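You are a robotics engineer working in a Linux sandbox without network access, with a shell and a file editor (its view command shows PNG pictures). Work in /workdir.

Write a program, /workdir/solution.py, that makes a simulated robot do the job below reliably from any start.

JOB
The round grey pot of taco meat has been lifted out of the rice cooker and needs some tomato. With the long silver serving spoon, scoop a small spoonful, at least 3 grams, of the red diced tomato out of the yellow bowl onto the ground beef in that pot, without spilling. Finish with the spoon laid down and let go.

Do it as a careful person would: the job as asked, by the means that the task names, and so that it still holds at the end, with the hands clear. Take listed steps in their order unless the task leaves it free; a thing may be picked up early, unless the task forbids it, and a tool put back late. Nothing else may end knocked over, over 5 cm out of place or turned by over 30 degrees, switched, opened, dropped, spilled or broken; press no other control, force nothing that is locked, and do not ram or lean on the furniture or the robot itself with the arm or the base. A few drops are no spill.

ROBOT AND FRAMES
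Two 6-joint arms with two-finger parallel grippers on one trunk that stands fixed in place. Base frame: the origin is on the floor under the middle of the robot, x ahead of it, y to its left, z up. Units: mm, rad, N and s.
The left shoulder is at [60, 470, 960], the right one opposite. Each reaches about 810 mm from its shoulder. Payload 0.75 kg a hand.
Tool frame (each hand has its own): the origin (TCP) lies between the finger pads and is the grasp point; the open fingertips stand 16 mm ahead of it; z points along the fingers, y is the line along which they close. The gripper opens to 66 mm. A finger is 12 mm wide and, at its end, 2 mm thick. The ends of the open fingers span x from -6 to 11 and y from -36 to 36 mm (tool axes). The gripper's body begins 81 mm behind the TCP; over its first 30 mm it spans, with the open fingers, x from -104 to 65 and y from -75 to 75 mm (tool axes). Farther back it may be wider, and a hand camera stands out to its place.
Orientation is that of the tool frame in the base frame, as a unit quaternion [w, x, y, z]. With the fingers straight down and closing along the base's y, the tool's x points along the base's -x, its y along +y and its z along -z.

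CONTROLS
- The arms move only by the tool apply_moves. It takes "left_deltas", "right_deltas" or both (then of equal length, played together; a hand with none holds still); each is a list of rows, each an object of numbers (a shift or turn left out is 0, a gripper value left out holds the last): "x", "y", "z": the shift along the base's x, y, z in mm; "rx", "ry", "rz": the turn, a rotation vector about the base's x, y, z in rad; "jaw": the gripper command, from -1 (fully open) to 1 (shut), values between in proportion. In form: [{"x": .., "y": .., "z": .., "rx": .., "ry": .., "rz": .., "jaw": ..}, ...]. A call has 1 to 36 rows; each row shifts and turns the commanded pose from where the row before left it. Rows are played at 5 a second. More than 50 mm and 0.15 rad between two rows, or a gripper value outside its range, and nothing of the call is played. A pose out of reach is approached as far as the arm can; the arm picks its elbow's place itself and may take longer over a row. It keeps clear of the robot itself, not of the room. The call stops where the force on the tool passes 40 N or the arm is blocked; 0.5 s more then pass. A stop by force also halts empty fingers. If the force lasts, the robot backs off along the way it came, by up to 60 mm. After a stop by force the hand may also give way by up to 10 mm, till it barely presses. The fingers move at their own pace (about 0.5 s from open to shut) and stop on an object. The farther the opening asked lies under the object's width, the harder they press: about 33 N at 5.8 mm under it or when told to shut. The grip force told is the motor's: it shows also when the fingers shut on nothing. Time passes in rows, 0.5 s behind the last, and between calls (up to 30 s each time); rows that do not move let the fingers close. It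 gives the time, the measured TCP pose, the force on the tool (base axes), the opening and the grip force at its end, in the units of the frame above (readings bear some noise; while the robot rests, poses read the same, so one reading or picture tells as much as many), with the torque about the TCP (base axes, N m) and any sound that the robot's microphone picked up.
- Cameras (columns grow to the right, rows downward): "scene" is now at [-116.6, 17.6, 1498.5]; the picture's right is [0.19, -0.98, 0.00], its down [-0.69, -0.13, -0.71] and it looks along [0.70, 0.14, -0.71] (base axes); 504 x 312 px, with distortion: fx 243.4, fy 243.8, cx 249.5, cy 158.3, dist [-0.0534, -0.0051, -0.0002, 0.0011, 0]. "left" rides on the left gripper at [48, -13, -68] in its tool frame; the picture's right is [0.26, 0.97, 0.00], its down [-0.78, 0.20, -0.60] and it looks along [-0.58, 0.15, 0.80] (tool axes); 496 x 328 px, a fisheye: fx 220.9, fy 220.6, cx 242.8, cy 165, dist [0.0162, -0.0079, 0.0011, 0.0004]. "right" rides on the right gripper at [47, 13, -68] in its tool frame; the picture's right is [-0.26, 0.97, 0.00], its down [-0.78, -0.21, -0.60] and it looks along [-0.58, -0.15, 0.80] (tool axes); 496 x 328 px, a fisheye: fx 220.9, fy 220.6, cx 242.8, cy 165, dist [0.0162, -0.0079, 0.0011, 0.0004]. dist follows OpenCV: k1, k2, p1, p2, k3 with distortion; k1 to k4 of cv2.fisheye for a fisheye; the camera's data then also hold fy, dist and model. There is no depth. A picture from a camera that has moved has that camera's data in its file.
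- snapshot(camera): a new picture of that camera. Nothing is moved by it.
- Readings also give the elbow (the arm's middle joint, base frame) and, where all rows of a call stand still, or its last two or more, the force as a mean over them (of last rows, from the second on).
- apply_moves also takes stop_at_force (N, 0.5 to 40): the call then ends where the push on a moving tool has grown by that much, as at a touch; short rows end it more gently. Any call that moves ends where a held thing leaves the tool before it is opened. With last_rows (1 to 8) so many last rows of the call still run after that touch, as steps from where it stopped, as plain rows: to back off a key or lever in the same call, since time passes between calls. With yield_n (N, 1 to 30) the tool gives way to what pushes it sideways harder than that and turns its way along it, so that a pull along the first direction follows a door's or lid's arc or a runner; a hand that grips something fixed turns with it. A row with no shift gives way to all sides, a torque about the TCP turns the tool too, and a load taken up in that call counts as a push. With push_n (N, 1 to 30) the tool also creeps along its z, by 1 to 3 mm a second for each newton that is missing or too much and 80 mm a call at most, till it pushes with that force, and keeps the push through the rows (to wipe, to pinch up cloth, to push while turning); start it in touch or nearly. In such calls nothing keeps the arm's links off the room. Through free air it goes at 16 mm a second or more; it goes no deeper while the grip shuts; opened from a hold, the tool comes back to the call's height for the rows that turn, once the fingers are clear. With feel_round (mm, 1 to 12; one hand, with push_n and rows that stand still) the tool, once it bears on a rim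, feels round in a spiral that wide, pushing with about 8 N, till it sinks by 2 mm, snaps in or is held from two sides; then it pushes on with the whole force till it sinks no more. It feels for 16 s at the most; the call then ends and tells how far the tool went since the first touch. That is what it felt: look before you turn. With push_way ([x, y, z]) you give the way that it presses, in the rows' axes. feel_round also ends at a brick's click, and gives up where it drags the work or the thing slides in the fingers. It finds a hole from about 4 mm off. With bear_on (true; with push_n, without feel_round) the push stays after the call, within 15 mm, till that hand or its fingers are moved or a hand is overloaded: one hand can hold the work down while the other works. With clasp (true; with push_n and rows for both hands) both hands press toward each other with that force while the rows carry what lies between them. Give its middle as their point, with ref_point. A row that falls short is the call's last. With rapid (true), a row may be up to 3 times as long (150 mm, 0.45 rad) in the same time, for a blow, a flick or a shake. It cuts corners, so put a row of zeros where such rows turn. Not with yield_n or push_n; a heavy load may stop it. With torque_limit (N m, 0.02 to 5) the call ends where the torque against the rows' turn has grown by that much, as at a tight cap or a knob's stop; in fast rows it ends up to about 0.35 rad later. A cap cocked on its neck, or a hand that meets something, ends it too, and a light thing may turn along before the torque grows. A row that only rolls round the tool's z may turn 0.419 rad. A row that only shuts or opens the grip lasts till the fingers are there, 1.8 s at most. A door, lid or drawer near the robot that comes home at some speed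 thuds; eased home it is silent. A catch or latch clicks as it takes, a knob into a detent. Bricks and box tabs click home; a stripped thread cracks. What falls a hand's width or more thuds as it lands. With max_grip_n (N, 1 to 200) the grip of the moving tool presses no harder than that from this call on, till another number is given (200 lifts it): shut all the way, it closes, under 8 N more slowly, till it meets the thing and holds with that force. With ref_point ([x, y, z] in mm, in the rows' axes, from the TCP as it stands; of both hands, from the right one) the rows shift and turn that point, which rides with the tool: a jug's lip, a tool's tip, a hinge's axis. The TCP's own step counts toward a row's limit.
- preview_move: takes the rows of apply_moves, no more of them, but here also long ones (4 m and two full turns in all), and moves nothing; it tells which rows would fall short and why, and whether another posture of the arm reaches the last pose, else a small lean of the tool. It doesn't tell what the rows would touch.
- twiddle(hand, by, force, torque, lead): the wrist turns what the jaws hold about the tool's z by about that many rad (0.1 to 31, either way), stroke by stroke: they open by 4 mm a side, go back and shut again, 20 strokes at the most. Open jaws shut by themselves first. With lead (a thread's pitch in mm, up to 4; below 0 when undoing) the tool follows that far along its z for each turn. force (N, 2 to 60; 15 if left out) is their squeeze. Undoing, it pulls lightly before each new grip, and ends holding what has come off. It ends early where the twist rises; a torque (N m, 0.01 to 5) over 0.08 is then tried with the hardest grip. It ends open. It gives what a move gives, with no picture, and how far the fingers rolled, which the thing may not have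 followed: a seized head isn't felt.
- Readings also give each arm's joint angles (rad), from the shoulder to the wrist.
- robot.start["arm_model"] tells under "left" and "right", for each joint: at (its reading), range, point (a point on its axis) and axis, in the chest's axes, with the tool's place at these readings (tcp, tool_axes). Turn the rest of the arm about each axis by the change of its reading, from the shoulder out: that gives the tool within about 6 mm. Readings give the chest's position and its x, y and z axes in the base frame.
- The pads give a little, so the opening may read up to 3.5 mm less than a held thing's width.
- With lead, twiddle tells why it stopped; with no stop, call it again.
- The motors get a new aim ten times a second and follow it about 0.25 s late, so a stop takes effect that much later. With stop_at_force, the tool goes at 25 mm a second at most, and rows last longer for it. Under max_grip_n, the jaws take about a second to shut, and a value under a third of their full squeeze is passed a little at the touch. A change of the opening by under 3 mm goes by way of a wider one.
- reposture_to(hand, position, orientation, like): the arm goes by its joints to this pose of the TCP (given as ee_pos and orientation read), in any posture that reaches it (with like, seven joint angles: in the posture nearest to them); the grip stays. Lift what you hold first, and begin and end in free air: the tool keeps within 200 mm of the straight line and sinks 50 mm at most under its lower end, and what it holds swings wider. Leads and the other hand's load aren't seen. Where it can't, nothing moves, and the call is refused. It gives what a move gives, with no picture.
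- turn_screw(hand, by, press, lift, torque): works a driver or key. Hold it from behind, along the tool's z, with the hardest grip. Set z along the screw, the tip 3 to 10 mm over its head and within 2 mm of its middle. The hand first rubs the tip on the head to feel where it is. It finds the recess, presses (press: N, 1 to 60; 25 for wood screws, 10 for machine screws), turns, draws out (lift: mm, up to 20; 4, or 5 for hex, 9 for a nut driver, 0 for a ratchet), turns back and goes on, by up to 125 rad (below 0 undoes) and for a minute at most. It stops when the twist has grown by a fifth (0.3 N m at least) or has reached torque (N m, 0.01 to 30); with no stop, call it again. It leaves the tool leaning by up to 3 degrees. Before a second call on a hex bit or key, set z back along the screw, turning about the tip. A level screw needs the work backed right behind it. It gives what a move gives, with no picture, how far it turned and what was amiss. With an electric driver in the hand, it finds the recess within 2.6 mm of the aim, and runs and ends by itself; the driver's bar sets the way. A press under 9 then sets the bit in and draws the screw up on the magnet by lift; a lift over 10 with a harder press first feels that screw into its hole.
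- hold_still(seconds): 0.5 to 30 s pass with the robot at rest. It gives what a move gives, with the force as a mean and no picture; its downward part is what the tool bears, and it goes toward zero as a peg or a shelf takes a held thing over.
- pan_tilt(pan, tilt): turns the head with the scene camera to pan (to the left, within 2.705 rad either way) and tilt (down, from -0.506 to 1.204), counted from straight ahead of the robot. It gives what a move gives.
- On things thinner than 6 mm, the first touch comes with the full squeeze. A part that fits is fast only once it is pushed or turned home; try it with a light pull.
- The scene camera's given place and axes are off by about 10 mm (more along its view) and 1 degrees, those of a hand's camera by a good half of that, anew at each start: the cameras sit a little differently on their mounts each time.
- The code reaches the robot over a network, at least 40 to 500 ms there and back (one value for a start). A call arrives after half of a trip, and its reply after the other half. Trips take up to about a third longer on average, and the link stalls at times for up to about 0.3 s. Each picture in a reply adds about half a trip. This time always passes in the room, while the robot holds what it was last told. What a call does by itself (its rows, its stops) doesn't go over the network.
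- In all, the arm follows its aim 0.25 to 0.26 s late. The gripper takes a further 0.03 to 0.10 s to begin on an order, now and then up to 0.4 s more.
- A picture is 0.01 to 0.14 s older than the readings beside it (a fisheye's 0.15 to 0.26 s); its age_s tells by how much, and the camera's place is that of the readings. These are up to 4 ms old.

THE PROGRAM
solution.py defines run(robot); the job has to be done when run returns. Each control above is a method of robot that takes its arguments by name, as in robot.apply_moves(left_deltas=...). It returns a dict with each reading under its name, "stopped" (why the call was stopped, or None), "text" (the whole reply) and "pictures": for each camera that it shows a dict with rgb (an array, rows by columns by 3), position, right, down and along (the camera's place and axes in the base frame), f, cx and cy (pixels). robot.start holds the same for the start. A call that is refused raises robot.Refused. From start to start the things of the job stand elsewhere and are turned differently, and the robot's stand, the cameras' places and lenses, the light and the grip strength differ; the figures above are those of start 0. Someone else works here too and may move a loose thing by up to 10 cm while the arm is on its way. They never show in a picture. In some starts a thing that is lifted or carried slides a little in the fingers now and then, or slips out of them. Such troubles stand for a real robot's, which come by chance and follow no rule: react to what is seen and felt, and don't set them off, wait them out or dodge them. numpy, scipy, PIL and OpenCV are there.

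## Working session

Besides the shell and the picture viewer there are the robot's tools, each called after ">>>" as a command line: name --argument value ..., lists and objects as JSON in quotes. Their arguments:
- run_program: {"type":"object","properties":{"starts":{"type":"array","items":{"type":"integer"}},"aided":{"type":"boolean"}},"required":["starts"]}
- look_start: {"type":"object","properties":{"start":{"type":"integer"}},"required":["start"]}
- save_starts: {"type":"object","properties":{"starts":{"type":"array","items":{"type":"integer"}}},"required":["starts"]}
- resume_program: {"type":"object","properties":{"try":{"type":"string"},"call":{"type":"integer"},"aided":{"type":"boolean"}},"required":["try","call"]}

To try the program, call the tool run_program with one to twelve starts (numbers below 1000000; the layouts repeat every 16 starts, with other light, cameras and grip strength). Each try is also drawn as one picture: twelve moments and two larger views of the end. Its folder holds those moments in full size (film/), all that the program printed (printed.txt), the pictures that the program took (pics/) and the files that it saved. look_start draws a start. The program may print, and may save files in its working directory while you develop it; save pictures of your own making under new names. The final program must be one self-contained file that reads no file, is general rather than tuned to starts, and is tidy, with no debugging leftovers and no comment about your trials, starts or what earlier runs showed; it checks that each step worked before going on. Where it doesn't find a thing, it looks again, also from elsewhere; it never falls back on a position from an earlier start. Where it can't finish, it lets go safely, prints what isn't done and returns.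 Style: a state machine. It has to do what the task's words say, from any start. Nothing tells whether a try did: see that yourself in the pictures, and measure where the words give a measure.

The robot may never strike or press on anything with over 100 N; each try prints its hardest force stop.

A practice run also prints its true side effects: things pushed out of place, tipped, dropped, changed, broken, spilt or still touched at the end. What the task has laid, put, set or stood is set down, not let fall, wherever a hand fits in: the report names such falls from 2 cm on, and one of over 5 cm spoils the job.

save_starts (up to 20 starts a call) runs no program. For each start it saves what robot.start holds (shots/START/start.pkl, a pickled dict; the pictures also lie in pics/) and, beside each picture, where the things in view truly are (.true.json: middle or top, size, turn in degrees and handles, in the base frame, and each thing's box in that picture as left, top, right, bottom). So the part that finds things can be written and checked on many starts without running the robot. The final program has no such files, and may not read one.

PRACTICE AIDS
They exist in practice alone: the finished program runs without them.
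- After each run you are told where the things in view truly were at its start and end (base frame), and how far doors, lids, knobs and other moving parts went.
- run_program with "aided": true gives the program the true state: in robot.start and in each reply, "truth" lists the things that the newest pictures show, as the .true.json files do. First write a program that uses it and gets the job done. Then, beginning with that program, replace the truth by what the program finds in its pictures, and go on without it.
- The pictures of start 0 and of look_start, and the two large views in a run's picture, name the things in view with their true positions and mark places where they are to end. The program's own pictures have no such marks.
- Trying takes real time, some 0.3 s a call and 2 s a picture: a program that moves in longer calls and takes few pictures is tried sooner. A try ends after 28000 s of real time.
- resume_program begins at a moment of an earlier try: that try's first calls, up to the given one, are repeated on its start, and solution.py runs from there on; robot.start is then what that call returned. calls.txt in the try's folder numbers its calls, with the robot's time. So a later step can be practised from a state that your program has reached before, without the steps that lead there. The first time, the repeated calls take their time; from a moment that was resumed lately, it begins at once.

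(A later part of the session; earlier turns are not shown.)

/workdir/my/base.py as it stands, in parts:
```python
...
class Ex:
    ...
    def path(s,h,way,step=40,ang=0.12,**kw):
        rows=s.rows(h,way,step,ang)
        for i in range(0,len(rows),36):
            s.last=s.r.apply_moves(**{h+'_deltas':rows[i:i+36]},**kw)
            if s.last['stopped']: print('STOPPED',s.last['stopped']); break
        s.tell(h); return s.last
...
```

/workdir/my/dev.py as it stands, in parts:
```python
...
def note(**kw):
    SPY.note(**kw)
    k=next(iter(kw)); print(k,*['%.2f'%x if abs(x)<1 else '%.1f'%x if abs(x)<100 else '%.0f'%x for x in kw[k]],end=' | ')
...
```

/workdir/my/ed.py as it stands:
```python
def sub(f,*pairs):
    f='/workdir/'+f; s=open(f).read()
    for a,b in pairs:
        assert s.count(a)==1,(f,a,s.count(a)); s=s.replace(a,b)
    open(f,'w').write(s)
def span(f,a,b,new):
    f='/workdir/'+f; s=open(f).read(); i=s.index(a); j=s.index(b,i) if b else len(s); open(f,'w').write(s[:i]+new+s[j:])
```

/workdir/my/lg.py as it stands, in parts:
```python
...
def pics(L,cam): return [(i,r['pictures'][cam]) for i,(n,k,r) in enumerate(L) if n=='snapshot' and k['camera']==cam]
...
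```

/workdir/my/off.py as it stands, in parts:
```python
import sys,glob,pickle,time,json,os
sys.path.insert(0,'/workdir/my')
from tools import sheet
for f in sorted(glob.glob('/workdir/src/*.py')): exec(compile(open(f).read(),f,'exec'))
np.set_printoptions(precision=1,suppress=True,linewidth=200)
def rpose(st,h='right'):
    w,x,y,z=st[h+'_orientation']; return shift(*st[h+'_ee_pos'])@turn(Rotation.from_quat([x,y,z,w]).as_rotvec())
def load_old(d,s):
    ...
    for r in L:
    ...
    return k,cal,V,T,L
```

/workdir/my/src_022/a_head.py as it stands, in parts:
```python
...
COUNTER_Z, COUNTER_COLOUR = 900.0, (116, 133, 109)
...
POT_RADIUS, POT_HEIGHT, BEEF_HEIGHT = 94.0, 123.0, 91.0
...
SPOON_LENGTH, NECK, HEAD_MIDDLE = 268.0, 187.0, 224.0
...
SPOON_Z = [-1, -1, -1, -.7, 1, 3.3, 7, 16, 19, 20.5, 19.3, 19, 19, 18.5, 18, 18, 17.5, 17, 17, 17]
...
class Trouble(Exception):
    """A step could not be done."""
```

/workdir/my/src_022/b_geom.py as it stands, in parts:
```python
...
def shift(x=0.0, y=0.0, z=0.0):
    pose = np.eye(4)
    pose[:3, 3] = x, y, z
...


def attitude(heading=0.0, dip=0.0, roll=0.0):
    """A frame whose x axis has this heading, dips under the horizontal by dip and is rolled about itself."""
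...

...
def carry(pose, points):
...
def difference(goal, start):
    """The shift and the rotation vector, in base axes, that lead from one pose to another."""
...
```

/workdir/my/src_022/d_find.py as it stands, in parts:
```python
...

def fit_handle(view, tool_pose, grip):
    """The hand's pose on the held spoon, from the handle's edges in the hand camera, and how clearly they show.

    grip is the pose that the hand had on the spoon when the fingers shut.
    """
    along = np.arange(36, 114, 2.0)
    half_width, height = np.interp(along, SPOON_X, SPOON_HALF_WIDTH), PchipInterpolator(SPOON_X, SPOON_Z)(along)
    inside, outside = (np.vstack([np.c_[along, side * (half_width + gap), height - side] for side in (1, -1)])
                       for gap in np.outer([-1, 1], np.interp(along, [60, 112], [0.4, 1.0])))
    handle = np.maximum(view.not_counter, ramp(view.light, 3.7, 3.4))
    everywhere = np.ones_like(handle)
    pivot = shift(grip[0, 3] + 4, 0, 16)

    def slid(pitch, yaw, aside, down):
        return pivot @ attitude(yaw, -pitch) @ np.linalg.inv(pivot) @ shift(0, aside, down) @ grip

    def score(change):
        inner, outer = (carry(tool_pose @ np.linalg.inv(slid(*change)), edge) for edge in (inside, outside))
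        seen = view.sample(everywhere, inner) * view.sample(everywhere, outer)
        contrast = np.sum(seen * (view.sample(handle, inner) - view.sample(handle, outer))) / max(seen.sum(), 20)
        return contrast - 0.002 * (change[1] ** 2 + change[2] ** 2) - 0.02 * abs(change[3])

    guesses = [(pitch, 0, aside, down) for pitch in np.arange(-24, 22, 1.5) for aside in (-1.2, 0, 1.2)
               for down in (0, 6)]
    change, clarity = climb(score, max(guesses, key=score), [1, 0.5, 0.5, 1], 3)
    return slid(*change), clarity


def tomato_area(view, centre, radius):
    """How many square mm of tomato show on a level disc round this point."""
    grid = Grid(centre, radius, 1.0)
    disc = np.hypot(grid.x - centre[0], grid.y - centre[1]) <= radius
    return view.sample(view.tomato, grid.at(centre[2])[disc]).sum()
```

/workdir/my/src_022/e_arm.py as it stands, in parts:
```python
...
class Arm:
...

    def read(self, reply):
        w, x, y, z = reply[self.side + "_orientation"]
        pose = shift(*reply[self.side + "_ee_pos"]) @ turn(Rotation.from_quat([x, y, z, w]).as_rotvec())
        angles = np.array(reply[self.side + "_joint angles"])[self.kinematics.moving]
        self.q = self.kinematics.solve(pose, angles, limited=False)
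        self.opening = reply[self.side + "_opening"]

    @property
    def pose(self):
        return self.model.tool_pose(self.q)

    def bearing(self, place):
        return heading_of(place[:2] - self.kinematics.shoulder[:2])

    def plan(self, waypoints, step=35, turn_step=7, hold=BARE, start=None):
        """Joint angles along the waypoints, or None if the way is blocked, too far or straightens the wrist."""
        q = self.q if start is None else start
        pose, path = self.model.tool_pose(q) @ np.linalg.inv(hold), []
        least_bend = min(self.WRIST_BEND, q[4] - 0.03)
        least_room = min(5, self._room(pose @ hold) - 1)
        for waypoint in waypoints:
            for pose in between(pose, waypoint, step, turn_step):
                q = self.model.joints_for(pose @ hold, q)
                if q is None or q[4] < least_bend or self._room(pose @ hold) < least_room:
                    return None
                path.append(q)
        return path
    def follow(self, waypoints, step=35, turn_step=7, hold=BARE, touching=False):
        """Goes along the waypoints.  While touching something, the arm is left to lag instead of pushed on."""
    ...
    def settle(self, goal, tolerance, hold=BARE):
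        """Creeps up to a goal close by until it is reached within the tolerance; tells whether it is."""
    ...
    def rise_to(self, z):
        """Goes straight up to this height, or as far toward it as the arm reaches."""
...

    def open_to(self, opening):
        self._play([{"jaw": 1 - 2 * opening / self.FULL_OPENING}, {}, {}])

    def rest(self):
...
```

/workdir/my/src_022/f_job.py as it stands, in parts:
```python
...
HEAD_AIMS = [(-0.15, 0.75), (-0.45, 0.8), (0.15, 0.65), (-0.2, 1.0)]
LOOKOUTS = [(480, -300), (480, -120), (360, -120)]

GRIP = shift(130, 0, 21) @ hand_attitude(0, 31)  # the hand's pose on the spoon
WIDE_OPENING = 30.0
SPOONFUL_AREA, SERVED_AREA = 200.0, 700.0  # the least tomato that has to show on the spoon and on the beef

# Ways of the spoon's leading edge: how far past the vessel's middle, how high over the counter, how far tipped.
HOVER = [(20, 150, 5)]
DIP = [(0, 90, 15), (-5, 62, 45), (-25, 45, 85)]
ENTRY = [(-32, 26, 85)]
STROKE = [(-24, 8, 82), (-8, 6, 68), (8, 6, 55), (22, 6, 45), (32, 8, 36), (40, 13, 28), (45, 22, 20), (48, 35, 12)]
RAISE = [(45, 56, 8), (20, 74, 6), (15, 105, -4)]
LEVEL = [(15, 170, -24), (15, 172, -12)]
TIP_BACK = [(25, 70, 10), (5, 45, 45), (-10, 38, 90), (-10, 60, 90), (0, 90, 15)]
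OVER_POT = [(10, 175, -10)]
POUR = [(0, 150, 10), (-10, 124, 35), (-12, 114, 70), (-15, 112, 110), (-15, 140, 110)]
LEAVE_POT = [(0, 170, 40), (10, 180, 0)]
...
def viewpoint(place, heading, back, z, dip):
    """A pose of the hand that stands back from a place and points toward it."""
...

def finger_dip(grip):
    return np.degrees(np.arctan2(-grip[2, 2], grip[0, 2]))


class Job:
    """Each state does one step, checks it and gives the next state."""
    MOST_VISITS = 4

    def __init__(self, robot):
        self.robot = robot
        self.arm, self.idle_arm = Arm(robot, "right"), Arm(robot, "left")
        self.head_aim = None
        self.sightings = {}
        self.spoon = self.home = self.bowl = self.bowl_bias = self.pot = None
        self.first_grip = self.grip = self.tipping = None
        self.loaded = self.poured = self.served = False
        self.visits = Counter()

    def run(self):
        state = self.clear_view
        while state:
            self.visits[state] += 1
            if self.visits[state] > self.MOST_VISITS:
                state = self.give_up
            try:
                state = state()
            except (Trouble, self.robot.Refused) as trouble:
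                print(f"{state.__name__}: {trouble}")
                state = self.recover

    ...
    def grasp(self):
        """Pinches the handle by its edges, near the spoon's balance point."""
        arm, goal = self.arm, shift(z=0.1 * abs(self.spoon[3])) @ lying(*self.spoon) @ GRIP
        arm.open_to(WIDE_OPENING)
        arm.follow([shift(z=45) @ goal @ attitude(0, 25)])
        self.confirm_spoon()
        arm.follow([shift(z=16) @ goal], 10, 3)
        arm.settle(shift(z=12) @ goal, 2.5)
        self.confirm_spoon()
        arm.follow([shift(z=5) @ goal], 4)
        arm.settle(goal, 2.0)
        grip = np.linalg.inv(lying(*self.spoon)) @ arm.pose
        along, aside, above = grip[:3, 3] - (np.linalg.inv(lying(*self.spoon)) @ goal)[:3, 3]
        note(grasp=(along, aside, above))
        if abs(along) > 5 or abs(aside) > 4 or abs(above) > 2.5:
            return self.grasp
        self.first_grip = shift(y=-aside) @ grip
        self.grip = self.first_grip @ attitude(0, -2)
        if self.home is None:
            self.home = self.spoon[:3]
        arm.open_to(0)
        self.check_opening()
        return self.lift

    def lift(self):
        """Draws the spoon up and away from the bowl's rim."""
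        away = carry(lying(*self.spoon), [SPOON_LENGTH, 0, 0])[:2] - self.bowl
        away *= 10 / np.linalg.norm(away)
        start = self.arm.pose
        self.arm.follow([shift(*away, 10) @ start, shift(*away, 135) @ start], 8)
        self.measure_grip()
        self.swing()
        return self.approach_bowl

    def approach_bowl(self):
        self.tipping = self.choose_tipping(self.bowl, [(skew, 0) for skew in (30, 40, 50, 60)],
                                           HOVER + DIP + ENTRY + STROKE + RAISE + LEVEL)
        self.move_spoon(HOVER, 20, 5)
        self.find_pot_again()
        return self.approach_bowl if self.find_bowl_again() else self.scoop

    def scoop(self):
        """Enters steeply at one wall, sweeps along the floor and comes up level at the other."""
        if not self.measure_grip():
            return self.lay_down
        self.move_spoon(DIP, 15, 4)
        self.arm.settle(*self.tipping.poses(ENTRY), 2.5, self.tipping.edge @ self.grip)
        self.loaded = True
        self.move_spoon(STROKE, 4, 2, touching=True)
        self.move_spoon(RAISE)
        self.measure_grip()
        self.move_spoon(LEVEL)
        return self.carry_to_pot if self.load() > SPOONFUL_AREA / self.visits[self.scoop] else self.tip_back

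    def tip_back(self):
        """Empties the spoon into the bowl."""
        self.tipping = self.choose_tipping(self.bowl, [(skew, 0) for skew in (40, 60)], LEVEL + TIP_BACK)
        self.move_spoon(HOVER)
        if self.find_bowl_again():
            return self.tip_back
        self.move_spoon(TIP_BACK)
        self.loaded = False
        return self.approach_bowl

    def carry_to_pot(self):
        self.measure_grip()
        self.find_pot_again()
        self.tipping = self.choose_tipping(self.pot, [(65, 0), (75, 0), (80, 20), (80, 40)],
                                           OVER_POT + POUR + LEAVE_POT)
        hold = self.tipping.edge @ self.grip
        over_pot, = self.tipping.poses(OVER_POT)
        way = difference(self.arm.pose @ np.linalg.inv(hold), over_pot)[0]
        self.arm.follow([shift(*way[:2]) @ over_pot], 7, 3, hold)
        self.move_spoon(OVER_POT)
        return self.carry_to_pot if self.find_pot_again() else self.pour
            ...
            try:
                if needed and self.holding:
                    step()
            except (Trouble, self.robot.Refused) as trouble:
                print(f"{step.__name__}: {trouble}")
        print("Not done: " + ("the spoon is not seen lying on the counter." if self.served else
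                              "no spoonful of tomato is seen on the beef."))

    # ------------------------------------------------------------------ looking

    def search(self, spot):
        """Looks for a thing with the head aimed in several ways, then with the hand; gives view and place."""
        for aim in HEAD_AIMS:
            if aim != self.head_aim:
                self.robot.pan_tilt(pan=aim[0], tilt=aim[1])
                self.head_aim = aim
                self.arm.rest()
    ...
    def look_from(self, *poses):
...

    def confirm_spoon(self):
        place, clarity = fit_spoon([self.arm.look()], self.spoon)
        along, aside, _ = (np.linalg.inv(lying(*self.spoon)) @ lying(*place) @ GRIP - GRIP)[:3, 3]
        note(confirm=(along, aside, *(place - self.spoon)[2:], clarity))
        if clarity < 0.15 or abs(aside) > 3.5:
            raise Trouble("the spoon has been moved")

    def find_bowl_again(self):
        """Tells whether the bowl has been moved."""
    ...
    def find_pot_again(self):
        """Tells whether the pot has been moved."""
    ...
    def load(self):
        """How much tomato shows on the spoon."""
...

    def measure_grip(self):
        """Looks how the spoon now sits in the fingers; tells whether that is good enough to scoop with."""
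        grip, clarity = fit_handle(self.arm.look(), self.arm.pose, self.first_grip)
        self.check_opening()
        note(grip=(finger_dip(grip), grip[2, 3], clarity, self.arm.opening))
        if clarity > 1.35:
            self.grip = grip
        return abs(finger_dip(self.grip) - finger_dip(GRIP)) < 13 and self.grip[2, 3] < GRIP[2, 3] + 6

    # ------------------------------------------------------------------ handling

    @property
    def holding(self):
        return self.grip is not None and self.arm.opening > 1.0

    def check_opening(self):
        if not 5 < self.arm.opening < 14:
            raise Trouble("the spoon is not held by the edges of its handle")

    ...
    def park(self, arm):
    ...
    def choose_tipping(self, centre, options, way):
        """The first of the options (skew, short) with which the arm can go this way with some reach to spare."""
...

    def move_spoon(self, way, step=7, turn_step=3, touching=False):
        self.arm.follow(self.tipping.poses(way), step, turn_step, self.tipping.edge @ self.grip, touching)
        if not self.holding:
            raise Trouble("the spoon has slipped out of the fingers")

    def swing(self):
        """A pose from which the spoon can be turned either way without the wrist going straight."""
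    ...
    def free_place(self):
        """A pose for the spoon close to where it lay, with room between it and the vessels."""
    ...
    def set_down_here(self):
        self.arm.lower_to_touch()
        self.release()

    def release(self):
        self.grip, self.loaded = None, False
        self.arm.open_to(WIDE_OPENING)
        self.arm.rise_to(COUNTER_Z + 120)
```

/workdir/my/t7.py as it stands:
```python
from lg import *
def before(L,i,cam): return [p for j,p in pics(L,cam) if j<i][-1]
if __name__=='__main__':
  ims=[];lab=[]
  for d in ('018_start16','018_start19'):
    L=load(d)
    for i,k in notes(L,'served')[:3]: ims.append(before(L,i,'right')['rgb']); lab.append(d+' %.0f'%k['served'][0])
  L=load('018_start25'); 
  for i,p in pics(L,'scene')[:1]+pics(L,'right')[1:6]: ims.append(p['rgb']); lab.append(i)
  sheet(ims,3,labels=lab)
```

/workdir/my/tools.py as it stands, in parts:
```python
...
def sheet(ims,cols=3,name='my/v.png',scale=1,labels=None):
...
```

```bash
cd /workdir; cat mk.sh my/dev.py my/peek.py my/dbg.py my/ed.py; ls my
```

```text
#!/bin/sh
cd /workdir && cat src/*.py my/dbg.py my/dev.py "$@" > solution.py && python -m py_compile solution.py && python -m pyflakes solution.py 2>/dev/null; wc -l solution.py


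SPY=None
def note(**kw):
    SPY.note(**kw)
    k=next(iter(kw)); print(k,*['%.2f'%x if abs(x)<1 else '%.1f'%x if abs(x)<100 else '%.0f'%x for x in kw[k]],end=' | ')
def run(robot):
    global SPY
    SPY=Spy(robot)
    try: Job(SPY).run()
    finally: SPY.save()


def peek(job,z):
    L=job.idle_arm
    for bk,dip in ((60,80),(100,70),(140,62),(180,55),(220,50),(260,45)):
        P=viewpoint(job.pot,L.bearing(job.pot),bk,z,dip)
        if L.plan([P]): L.follow([P]); L.look(); job.park(L); return
_pour,_finish=Job.pour,Job.finish
def pour(self): peek(self,1170); return _pour(self)
def finish(self): _finish(self); peek(self,1110)
Job.pour,Job.finish=pour,finish


import pickle
np.set_printoptions(precision=1, suppress=True, linewidth=160)
class Spy:
    def __init__(s, robot): s._r=robot; s.start=robot.start; s.Refused=robot.Refused; s.log=[('start',{},robot.start)]
    def __getattr__(s, name):
        def call(**kw):
            r=getattr(s._r,name)(**kw); s.log.append((name,kw,r)); return r
        return call
    def note(self,**kw): self.log.append(('note',kw,{}))
    def save(s): pickle.dump(s.log,open('log.pkl','wb'))
def sub(f,*pairs):
    f='/workdir/'+f; s=open(f).read()
    for a,b in pairs:
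        assert s.count(a)==1,(f,a,s.count(a)); s=s.replace(a,b)
    open(f,'w').write(s)
def span(f,a,b,new):
    f='/workdir/'+f; s=open(f).read(); i=s.index(a); j=s.index(b,i) if b else len(s); open(f,'w').write(s[:i]+new+s[j:])
all_left_0.png
all_left_1.png
all_right_0.png
all_right_1.png
all_scene_0.png
all_scene_1.png
ba.py
base.py
dbg.py
dev.py
e1.py
e10.py
e2.py
e3.py
e4.py
e5.py
e6.py
e7.py
e8.py
e9.py
ed.py
err.pkl
fitk.py
fr.py
geo.py
k1.py
k2.py
k3.py
k4.py
k5.py
k6.py
lg.py
off.py
oldbowl.py
peek.py
pre.py
src_022
t1.py
t10.py
t11.py
t12.py
t13.py
t14.py
t15.py
t16.py
t17.py
t18.py
t19.py
t2.py
t3.py
t4.py
t5.py
t6.py
t7.py
t8.py
t9.py
tools.py
v.png
v2.png
```

```bash
cd /workdir; cat my/t19.py my/t15.py my/lg.py; ls runs | tail -20; ls runs/022_*/ | head -30
```

```text
from t7 import *
ims=[];lab=[]
for d in sys.argv[1:]:
    L=load(d); cal,qof,n=rig(L)
    for i,k in notes(L,'load')[:1]:
        v=View(before(L,i,'scene')); v.pose=cal.camera_pose(v); u,w=v.project(k['head']).astype(int)
        ims.append(cv2.resize(before(L,i,'scene')['rgb'][w-20:w+62,u-62:u+62],None,fx=4,fy=4,interpolation=cv2.INTER_CUBIC)); lab.append(d+' %.0f'%k['load'][0])
    for i,p in pics(L,'left')[-2:]: ims.append(p['rgb']); lab.append(i)
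sheet(ims,3,labels=lab)
from t7 import *
def pitchlog(d,every=2.0):
  L=load(d); cal,qof,n=rig(L); last=None
  for i,(nm,k,r) in enumerate(L):
    t=tr(r)
    if nm=='note' and 'errors' in k: cal.errors=k['errors']; last=None; print()
    if nm in('apply_moves','hold_still') and t and 1<r['right_opening']<14:
        P=cal.tool_pose(qof(r)); g=P@np.linalg.inv(GRIP); G=np.linalg.inv(g); c,h=carry(G,t['centre']),carry(G,t['handles'][0])
        pit=np.degrees(np.arctan2(h[2]-c[2]+1,c[0]-h[0]))
        if last is None or abs(pit-last)>every: print(f"{i}:{r['time_s']:.0f}s z{P[2,3]-900:.0f} th{-np.degrees(np.arcsin(g[2,0])):.0f} p{pit:.0f} x{c[0]:.0f} z{c[2]:.0f} o{r['right_opening']}",end=' | '); last=pit
def moves(d):
  L=load(d); last={}
  for i,(nm,k,r) in enumerate(L):
    for t in [t for t in r.get('truth') or [] if t['name']!='taco shell']:
        c=np.r_[t['centre'],t.get('yaw',0)]
        if t['name'] in last and np.abs(c-last[t['name']]).max()>4 and (t['name']!='serving spoon' or r.get('right_opening',0)>20): print(i,nm,r.get('time_s'),t['name'],last[t['name']],c,r.get('right_ee_pos'))
        last[t['name']]=c
if __name__=='__main__':
  for d in sys.argv[1:]: print(d,end=' '); pitchlog(d); print(); moves(d)
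from off import *
def load(d):
    L=pickle.load(open(f'/workdir/runs/{d}/log.pkl','rb')); return L
def pics(L,cam): return [(i,r['pictures'][cam]) for i,(n,k,r) in enumerate(L) if n=='snapshot' and k['camera']==cam]
def notes(L,key=None): return [(i,k) for i,(n,k,r) in enumerate(L) if n=='note' and (key is None or key in k)]
def rig(L):
    S=L[0][2]; k=Kinematics(S,'right')
    def qof(r): return k.solve(rpose(r),np.array(r['right_joint angles'])[k.moving],False)
    cal=Calibration(k,k.pose(qof(S)),View(S['pictures']['right'])); n=notes(L,'errors')[0][1]; cal.errors=n['errors']
    return cal,qof,n
def tr(r,name='serving spoon'):
    for t in r.get('truth') or []:
        if t['name']==name: return t
014_start6
015_start10
015_start3
015_start6
015_start8
016_start11
016_start3
016_start6
016_start8
017_start1
017_start10
018_start16
018_start19
018_start25
021_start16
021_start19
021_start25
022_start16
022_start19
022_start25
runs/022_start16/:
calls.txt
film
film.png
log.pkl
pics
printed.txt
solution.py

runs/022_start19/:
calls.txt
film
film.png
log.pkl
pics
printed.txt
solution.py

runs/022_start25/:
calls.txt
film
film.png
log.pkl
pics
printed.txt
solution.py
```

```bash
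cd /workdir && for d in runs/022_*; do echo $d; cat $d/printed.txt; echo; tail -3 $d/calls.txt; done; cat shots/0/pics/*scene*.true.json | head -80
```

```text
runs/022_start16
survey 0.38 0.42 -3.5 0.00 1.5 | confirm -3.5 1.0 -0.62 -2.2 0.45 | confirm 6.5 0.51 0.25 -6.0 0.32 | grasp 0.69 -0.63 -1.2 | grip 31.2 19.9 0.25 8.4 | tipping 30.0 0.00 | pot 0.00 0.00 | bowl -1.2 0.75 | grip 29.7 19.8 0.21 8.4 | grip 29.7 19.8 0.16 8.6 | load 1526 | grip 29.7 19.8 0.12 8.6 | pot 0.00 0.00 | tipping 65.0 0.00 | pot 0.00 0.00 | load 1449 | load 0.00 | down 1.0 -0.51 1.7 | served 1479 | Done: the tomato is on the beef and the spoon lies on the counter.

83 140.3 s hold_still
84 140.4 s snapshot
85 143.3 s apply_moves
runs/022_start19
survey 0.36 0.49 -1.8 1.0 0.38 | confirm -2.3 0.05 -0.25 0.00 0.42 | confirm -1.7 1.1 0.25 -6.8 0.29 | grasp -0.36 0.90 0.68 | grip 17.9 20.7 0.35 8.8 | tipping 30.0 0.00 | pot 0.00 0.00 | bowl -0.50 0.50 | grip 21.6 21.0 0.50 8.8 | grip 44.6 22.5 0.09 8.8 | load 1688 | grip 21.4 22.0 0.32 8.8 | pot 0.00 0.00 | tipping 65.0 0.00 | pot 0.62 0.00 | load 2675 | load 0.00 | down 0.97 -0.41 2.1 | served 2278 | Done: the tomato is on the beef and the spoon lies on the counter.

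84 165.8 s hold_still
85 166.2 s snapshot
86 169.3 s apply_moves
runs/022_start25
survey 0.39 0.38 -3.8 0.00 -1.5 | confirm -2.5 1.5 -1.4 -1.1 0.42 | confirm 2.2 -0.22 -0.12 0.75 0.29 | grasp -0.60 -0.80 -0.40 | grip 26.3 20.4 0.24 8.5 | tipping 30.0 0.00 | pot -0.62 0.62 | bowl -1.2 0.25 | grip 28.3 20.5 0.30 8.5 | grip 28.3 20.5 0.28 8.5 | load 854 | grip 28.3 20.5 0.32 8.5 | pot -0.62 0.62 | tipping 65.0 0.00 | pot 0.00 0.62 | load 1116 | load 0.00 | down 0.19 0.18 3.5 | served 1338 | Done: the tomato is on the beef and the spoon lies on the counter.

84 169.0 s hold_still
85 169.4 s snapshot
86 172.4 s apply_moves
{"time_s": 0.0, "things": [{"name": "serving spoon", "centre": [440.0, -143.0, 910.0], "size": [268.0, 57.0, 21.0], "yaw": 0.0, "tilt": 0, "foot_top_z": [898.0, 922.0], "handles": [[402.0, -143.0, 909.0]], "box": [326, 143, 343, 209]}, {"name": "tomato bowl", "centre": [620.0, -180.0, 926.0], "size": [116.0, 113.0, 51.0], "yaw": -90.0, "tilt": 0, "foot_top_z": [900.0, 951.0], "box": [330, 120, 362, 146]}, {"name": "inner pot", "centre": [596.0, 17.0, 962.0], "size": [188.0, 188.0, 124.0], "yaw": 12.0, "tilt": 0, "foot_top_z": [900.0, 1023.0], "box": [266, 97, 322, 151]}]}
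```

View /workdir/runs/022_start19/film.png

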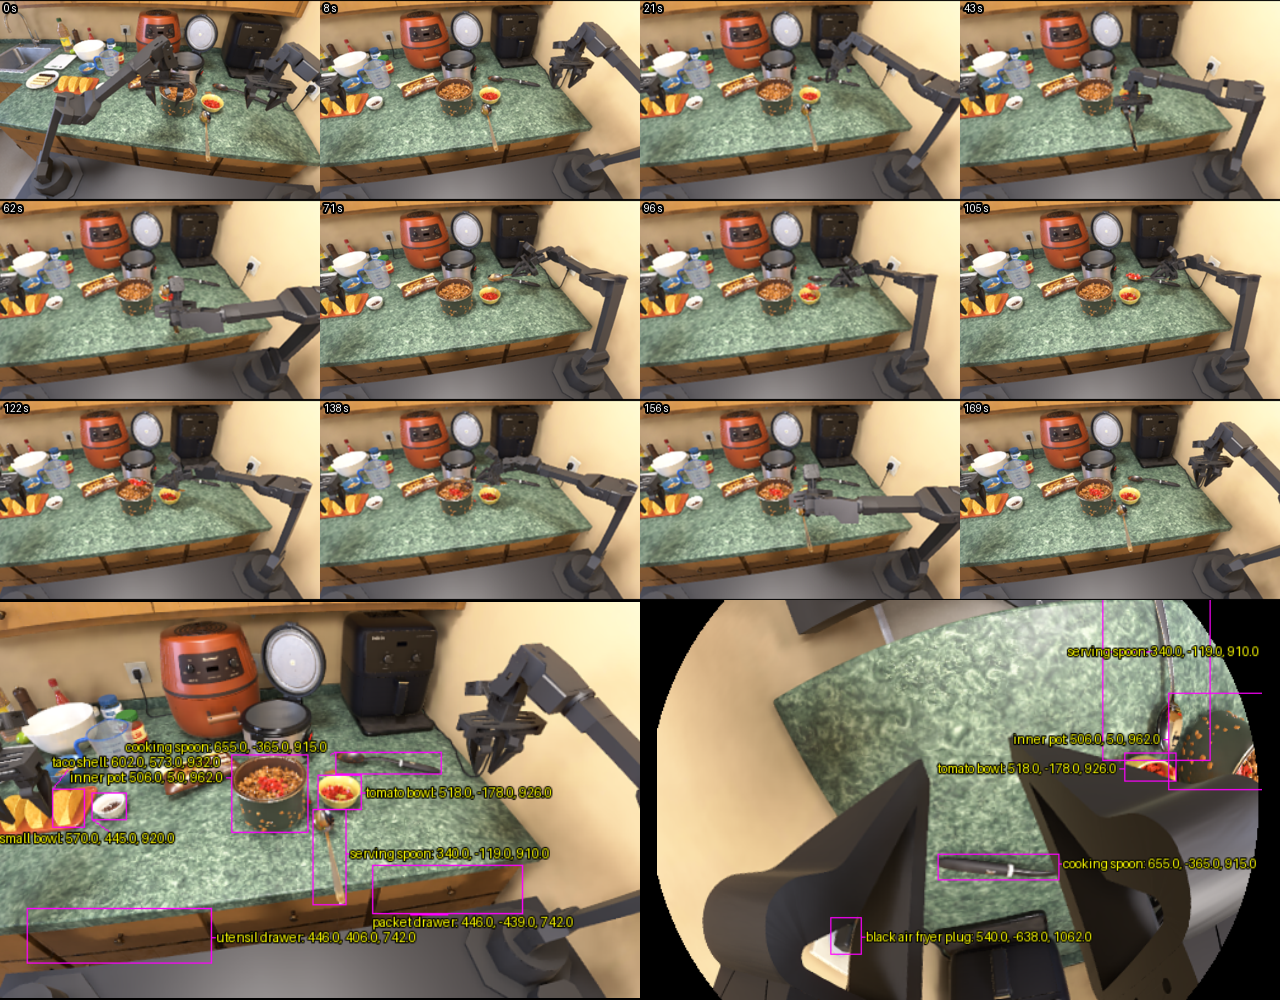

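View /workdir/my/v.png

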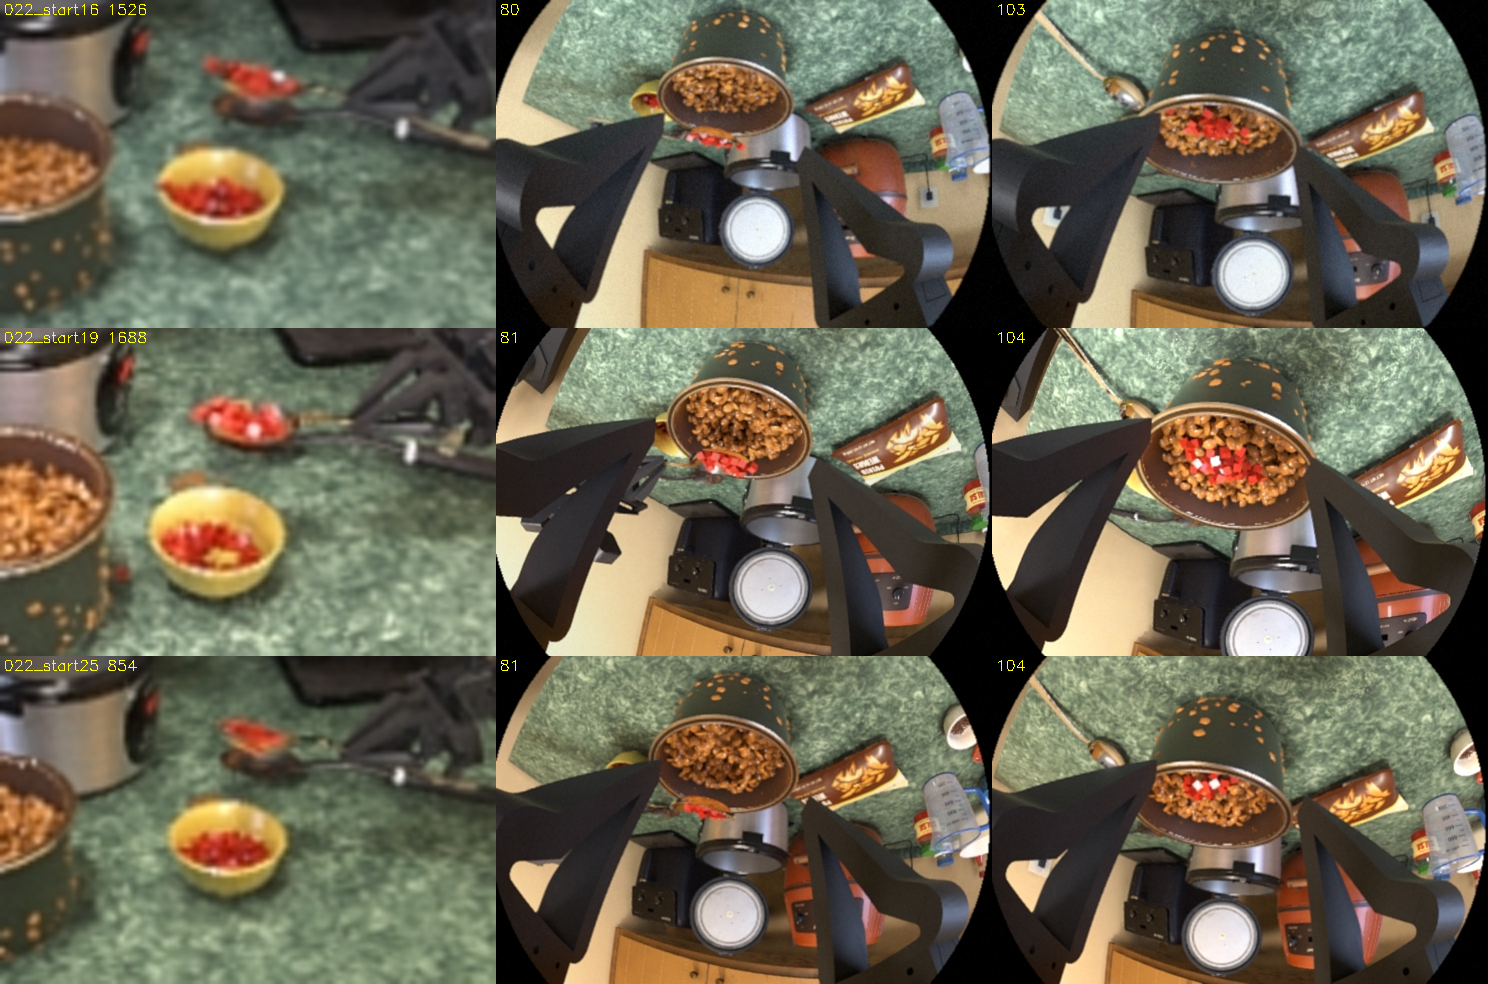

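```bash
cd /workdir/my && cat t7.py off.py tools.py | head -90; cat > t20.py <<'E'
from t7 import *
ims=[];lab=[]
for d in sys.argv[1:]:
    L=load(d)
    P=pics(L,'right')
    for i,p in [P[k] for k in (-6,-5,-4,-3,-2,-1)]: ims.append(p['rgb'][::-1,::-1].copy()); lab.append(f'{d} {i}')
sheet(ims,3,labels=lab)
E
python t20.py 022_start19
```

```text
from lg import *
def before(L,i,cam): return [p for j,p in pics(L,cam) if j<i][-1]
if __name__=='__main__':
  ims=[];lab=[]
  for d in ('018_start16','018_start19'):
    L=load(d)
    for i,k in notes(L,'served')[:3]: ims.append(before(L,i,'right')['rgb']); lab.append(d+' %.0f'%k['served'][0])
  L=load('018_start25'); 
  for i,p in pics(L,'scene')[:1]+pics(L,'right')[1:6]: ims.append(p['rgb']); lab.append(i)
  sheet(ims,3,labels=lab)
import sys,glob,pickle,time,json,os
sys.path.insert(0,'/workdir/my')
from tools import sheet
for f in sorted(glob.glob('/workdir/src/*.py')): exec(compile(open(f).read(),f,'exec'))
np.set_printoptions(precision=1,suppress=True,linewidth=200)
def rpose(st,h='right'):
    w,x,y,z=st[h+'_orientation']; return shift(*st[h+'_ee_pos'])@turn(Rotation.from_quat([x,y,z,w]).as_rotvec())
def load_old(d,s):
    S=pickle.load(open(f'/workdir/shots/{s}/start.pkl','rb')); L=pickle.load(open(f'/workdir/runs/{d}_start{s}/log.pkl','rb'))
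    k=Kinematics(S,'right'); cal=Calibration(k,rpose(S),View(S['pictures']['right'])); V=[]
    for r in L:
        q=k.solve(rpose(r['state']),np.array(r['state']['right_joint angles'])[k.moving],False) if r['cam']=='right' else None
        v=View(r['pictures'][r['cam']],q); v.pose=cal.camera_pose(v); V.append(v)
    T={t['name']:t for t in json.load(open(f'/workdir/shots/{s}/pics/000_scene.true.json'))['things']}
    return k,cal,V,T,L
import sys; sys.path.insert(0,'/workdir/my')
from base import *
def sheet(ims,cols=3,name='my/v.png',scale=1,labels=None):
    ims=[cv2.resize(np.ascontiguousarray(i),None,fx=scale,fy=scale,interpolation=cv2.INTER_CUBIC if scale>1 else cv2.INTER_AREA) for i in ims]
    ims=[np.dstack([i]*3) if i.ndim==2 else i for i in ims]
    H=max(i.shape[0] for i in ims); W=max(i.shape[1] for i in ims); rows=-(-len(ims)//cols)
    out=np.zeros((rows*H,cols*W,3),np.uint8)
    for k,i in enumerate(ims):
        cv2.putText(i,str(labels[k] if labels else k),(3,14),0,0.5,(255,255,0),1)
        out[k//cols*H:k//cols*H+i.shape[0],k%cols*W:k%cols*W+i.shape[1]]=i
    cv2.imwrite('/workdir/'+name,out[...,::-1])
class Cam:
    def __init__(s,pic):
        s.rgb=pic['rgb']; s.p=np.array(pic['position'],float)
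        s.R=Rot.from_matrix(np.array([pic['right'],pic['down'],pic['along']]).T).as_matrix()
        s.f=np.array([pic['f'],pic.get('fy',pic['f'])]); s.c=np.array([pic['cx'],pic['cy']]); s.k=np.array(pic['dist'],float); s.fish=pic['model']=='fisheye'
    def proj_local(s,v):
        x,y,z=v[...,0],v[...,1],v[...,2]; k=s.k
        if s.fish:
            r=np.hypot(x,y)+1e-9; t=np.arctan2(r,z); t2=t*t; g=t*(1+t2*(k[0]+t2*(k[1]+t2*(k[2]+t2*k[3]))))/r
            u=np.stack([x*g,y*g],-1)
        else:
            z=np.maximum(z,1e-3); x=x/z;y=y/z; r2=np.minimum(x*x+y*y,3.0); g=1+r2*(k[0]+r2*(k[1]+r2*k[4]))
            u=np.stack([x*g+2*k[2]*x*y+k[3]*(r2+2*x*x),y*g+k[2]*(r2+2*y*y)+2*k[3]*x*y],-1)
        return u*s.f+s.c
    def proj(s,P): return s.proj_local((np.asarray(P,float)-s.p)@s.R)
    def rays_local(s,uv):
        u=(np.asarray(uv,float)-s.c)/s.f; k=s.k
        if s.fish:
            d=np.linalg.norm(u,axis=-1)+1e-9; t=d.copy()
            for _ in range(8): t2=t*t; t=d/(1+t2*(k[0]+t2*(k[1]+t2*(k[2]+t2*k[3]))))
            return np.concatenate([u*(np.sin(t)/d)[...,None],np.cos(t)[...,None]],-1)
        v=cv2.undistortPoints(u.reshape(-1,1,2),np.eye(3),k).reshape(u.shape)
        v=np.concatenate([v,np.ones_like(v[...,:1])],-1); return v/np.linalg.norm(v,axis=-1,keepdims=True)
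    def rays(s,uv): return s.rays_local(uv)@s.R.T
    def hit(s,uv,z):
        d=s.rays(uv); return s.p+d*((z-s.p[2])/d[...,2])[...,None]
    def sample(s,P,img=None):
        m=s.proj(P).astype(np.float32); return cv2.remap(s.rgb if img is None else img,m[...,0],m[...,1],cv2.INTER_CUBIC if img is None else cv2.INTER_LINEAR)
    def top(s,x0,x1,y0,y1,z,res=1.0,img=None):
        X,Y=np.meshgrid(np.arange(x0,x1,res),np.arange(y1,y0,-res)); return s.sample(np.dstack([X,Y,X*0+z]),img)
def plot(series,w=500,h=200,lim=None,label=''):
    im=np.full((h,w,3),255,np.uint8); lo,hi=lim or (min(np.min(s) for s in series),max(np.max(s) for s in series))
    st=10**np.floor(np.log10((hi-lo)/2.5))
    for y in np.arange(np.ceil(lo/st)*st,hi,st):
        v=int(h-(y-lo)/(hi-lo)*h); cv2.line(im,(0,v),(w,v),(120,120,120) if abs(y)<1e-9 else (225,225,225))
    for s,c in zip(series,[(220,0,0),(0,0,220),(0,150,0),(200,0,200),(0,0,0)]):
        p=np.c_[np.linspace(0,w-1,len(s)),h-(np.array(s)-lo)/(hi-lo)*h].astype(np.int32); cv2.polylines(im,[p],False,c,1,cv2.LINE_AA)
    cv2.putText(im,f'{label} [{lo:.0f},{hi:.0f}]',(30,14),0,0.45,(0,0,0),1); cv2.rectangle(im,(0,0),(w-1,h-1),(0,0,0)); return im
```

View /workdir/my/v.png

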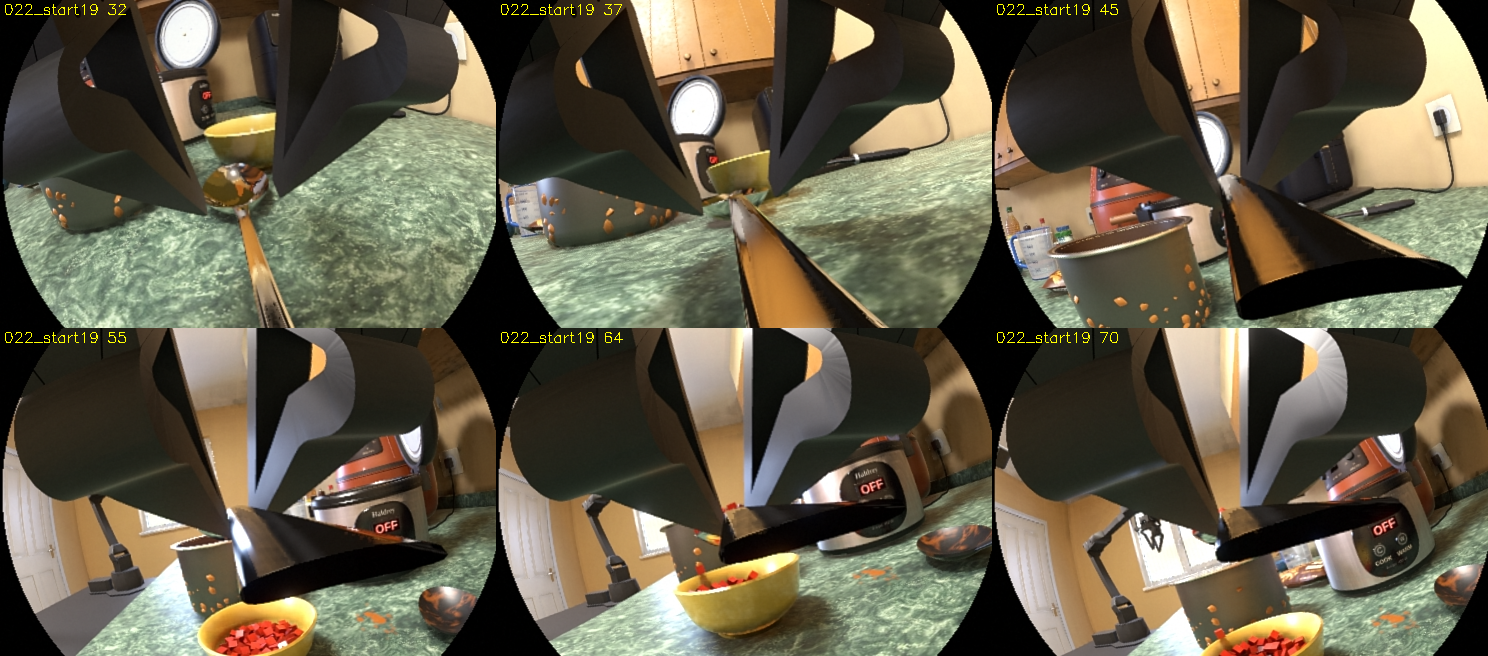

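```bash
cd /workdir && cat > my/e_tmp.py <<'E'
import sys; sys.path.insert(0,'/workdir/my')
from ed import *
span('src/d_find.py','def fit_handle(','def tomato_area(','')
sub('src/e_arm.py',('''    def open_to(self, opening):''','''    def lower(self, depth):
        """Goes straight down by this much, or until something is touched."""
        self.read(self.robot.apply_moves(**{self.side + "_deltas": [{"z": -depth / 36}] * 36}, stop_at_force=15))
        self.goal_q, self.sense = self.q, np.zeros(6)

    def open_to(self, opening):'''))
sub('src/f_job.py',
('''SPOONFUL_AREA, SERVED_AREA = 200.0, 700.0  # the least tomato that has to show on the spoon and on the beef
''','''# Square mm of tomato that show: of a piece or two, of a spoonful from the head, of well over 3 g from above.
CRUMB_AREA, SPOONFUL_AREA, SERVED_AREA = 120.0, 700.0, 650.0
'''),
('''(45, 22, 20), (48, 35, 12)]
RAISE = [(45, 56, 8), (20, 74, 6), (15, 105, -4)]''','''(44, 22, 20), (44, 30, 15)]
RAISE = [(33, 44, 10), (22, 64, 6), (15, 105, -4)]'''),
('''TIP_BACK = [(25, 70, 10), (5, 45, 45), (-10, 38, 90), (-10, 60, 90), (0, 90, 15)]
''',''),
('''def finger_dip(grip):
    return np.degrees(np.arctan2(-grip[2, 2], grip[0, 2]))


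''',''),
('MOST_VISITS = 4','MOST_VISITS = 8'),
('''        self.first_grip = self.grip = self.tipping = None
        self.loaded = self.poured = self.served = False
''','''        self.grip = self.tipping = None
        self.loaded = self.served = False
        self.spoonful = self.poured = 0.0
'''),
('''                state = self.give_up
''','''                return self.give_up()
'''),
('''        self.confirm_spoon()
        arm.follow([shift(z=16)''','''        self.confirm_spoon(10)
        arm.follow([shift(z=16)'''),
('''        self.confirm_spoon()
        arm.follow([shift(z=5)''','''        self.confirm_spoon(25)
        arm.follow([shift(z=5)'''),
('''        self.first_grip = shift(y=-aside) @ grip
        self.grip = self.first_grip @ attitude(0, -2)
''','''        self.grip = shift(y=-aside) @ grip @ attitude(0, -2)  # the fingers centre the handle; its head sags
'''),
('''        arm.open_to(0)
        self.check_opening()
''','''        arm.open_to(0)
        self.check_grip()
'''),
('''        self.measure_grip()
        self.swing()
''','''        self.check_grip()
        self.swing()
'''),
)
span('src/f_job.py','    def approach_bowl(self):','    # ------------------------------------------------------------------ looking','''    def approach_bowl(self):
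        self.hover_over_bowl()
        self.find_pot_again()
        return self.approach_bowl if self.find_bowl_again() else self.scoop

    def scoop(self):
        """Enters steeply at one wall, sweeps along the floor and comes up level at the other."""
        self.check_grip()
        self.move_spoon(DIP, 15, 4)
        self.loaded = True
        self.arm.settle(*self.tipping.poses(ENTRY), 2.5, self.tipping.edge @ self.grip)
        self.move_spoon(STROKE, 4, 2, touching=True)
        self.move_spoon(RAISE)
        self.move_spoon(LEVEL)
        self.spoonful = self.load()
        return self.carry_to_pot if self.spoonful > CRUMB_AREA else self.approach_bowl

    def carry_to_pot(self):
        self.find_pot_again()
        self.tipping = self.choose_tipping(self.pot, [(65, 0), (75, 0), (80, 20), (80, 40)],
                                           OVER_POT + POUR + LEAVE_POT)
        hold = self.tipping.edge @ self.grip
        over_pot, = self.tipping.poses(OVER_POT)
        way = difference(self.arm.pose @ np.linalg.inv(hold), over_pot)[0]
        self.arm.follow([shift(*way[:2]) @ over_pot], 7, 3, hold)
        self.move_spoon(OVER_POT)
        return self.carry_to_pot if self.find_pot_again() else self.pour

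    def pour(self):
        for _ in range(2):
            self.move_spoon(POUR)
            self.loaded, self.spoonful, self.poured = False, 0.0, self.poured + self.spoonful
            self.move_spoon(LEAVE_POT, 15, 6)
            if self.load() < CRUMB_AREA:
                break
        return self.lay_down if self.poured > SPOONFUL_AREA else self.approach_bowl

    def lay_down(self):
        arm, place = self.arm, self.free_place()
        goal = place @ GRIP @ attitude(0, 1)
        self.swing()
        arm.follow([shift(z=150) @ goal, shift(z=60) @ goal], 20, 5)
        arm.follow([shift(z=16) @ goal], 10, 3)
        arm.settle(shift(z=10) @ goal, 3.0)
        arm.settle(shift(z=1) @ goal, 3.0)
        note(down=tuple(arm.pose[:3, 3] - goal[:3, 3]))
        if not self.spoon_is_down:
            raise Trouble("the spoon did not come down to the counter")
        self.release()
        return self.inspect if self.poured else self.clear_view

    def inspect(self):
        """Measures the tomato on the beef from above and sees that the spoon lies on the counter."""
        self.park(self.arm)
        self.find_pot_again()
        poses = (viewpoint(self.pot, self.arm.bearing(self.pot), back, 1120, dip) for back, dip in POT_VIEWS)
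        views = self.look_from(*[pose for pose in poses if self.arm.plan([pose])][:1])
        areas = [tomato_area(view, [*self.pot, COUNTER_Z + BEEF_HEIGHT + 5], POT_RADIUS - 8) for view in views]
        note(served=areas)
        self.served = sum(areas) > SERVED_AREA
        self.park(self.arm)
        if not self.served:
            print("inspect: there is too little tomato on the beef")
            return self.find
        self.search(spot_spoon)
        print("Done: the tomato is on the beef and the spoon lies on the counter.")

    def recover(self):
        """Gets clear after a step went wrong and picks the step to go on with."""
        self.arm.rest()
        if not self.holding or self.spoon_is_down:
            self.release()
            return self.inspect if self.poured else self.clear_view
        self.arm.rise_to(self.arm.pose[2, 3] + POT_HEIGHT + 15 - self.spoon_clearance)
        return self.tip_back if self.loaded else self.lay_down

    def tip_back(self):
        """Empties the spoon into the bowl."""
        self.find_bowl_again()
        self.hover_over_bowl()
        self.move_spoon(DIP + DIP[::-1] + HOVER)
        self.loaded, self.spoonful = False, 0.0
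        return self.lay_down

    def give_up(self):
        """Puts the spoon down as safely as it can and tells what is left undone."""
        for step in [self.recover] + [self.tip_back] * self.loaded + [self.lay_down, self.set_down_here]:
            try:
                if self.grip is not None:
                    step()
            except (Trouble, self.robot.Refused) as trouble:
                print(f"{step.__name__}: {trouble}")
        print("Not done: " + ("the spoon is not seen lying on the counter." if self.served else
                              "a spoonful of tomato is not seen on the beef."))

''')
sub('src/f_job.py',
('''LOOKOUTS = [(480, -300), (480, -120), (360, -120)]
''','''LOOKOUTS = [(480, -300), (480, -120), (360, -120)]
POT_VIEWS = [(20, 90), (40, 80), (60, 70), (90, 60), (130, 50), (180, 45)]  # how far back, the fingers' dip
'''),
('''    def confirm_spoon(self):
''','''    def confirm_spoon(self, slack):
        """Makes sure that the spoon still lies under the hand, within slack along its length."""
'''),
('''if clarity < 0.15 or abs(aside) > 3.5:''','''if clarity < 0.15 or abs(aside) > 3.5 or abs(along) > slack:'''),
('''    def check_opening(self):
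''','''    @property
    def spoon_clearance(self):
        """How far the lowest part of the held spoon is over the counter."""
        underside = [(0, 0, 0), (HEAD_MIDDLE, 0, 0), (SPOON_LENGTH, 0, SPOON_Z[-1])]
        return carry(self.arm.pose @ np.linalg.inv(self.grip), underside)[:, 2].min() - COUNTER_Z

    @property
    def spoon_is_down(self):
        return self.arm.pose[2, 3] < COUNTER_Z + GRIP[2, 3] + 8

    def check_grip(self):
'''),
('''    def move_spoon(self, way''','''    def hover_over_bowl(self):
        self.tipping = self.choose_tipping(self.bowl, [(skew, 0) for skew in (30, 40, 50, 60)],
                                           HOVER + DIP + ENTRY + STROKE + RAISE + LEVEL)
        self.move_spoon(HOVER, *((7, 3) if self.loaded else (20, 5)))

    def move_spoon(self, way'''),
('''        self.arm.lower_to_touch()
''','''        self.arm.lower(self.spoon_clearance)
'''),
('''        self.grip, self.loaded = None, False
''','''        self.grip, self.loaded, self.spoonful = None, False, 0.0
'''))
span('src/f_job.py','    def measure_grip(self):','    # ------------------------------------------------------------------ handling','')
E
python my/e_tmp.py && ./mk.sh
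```

```text
958 solution.py
```

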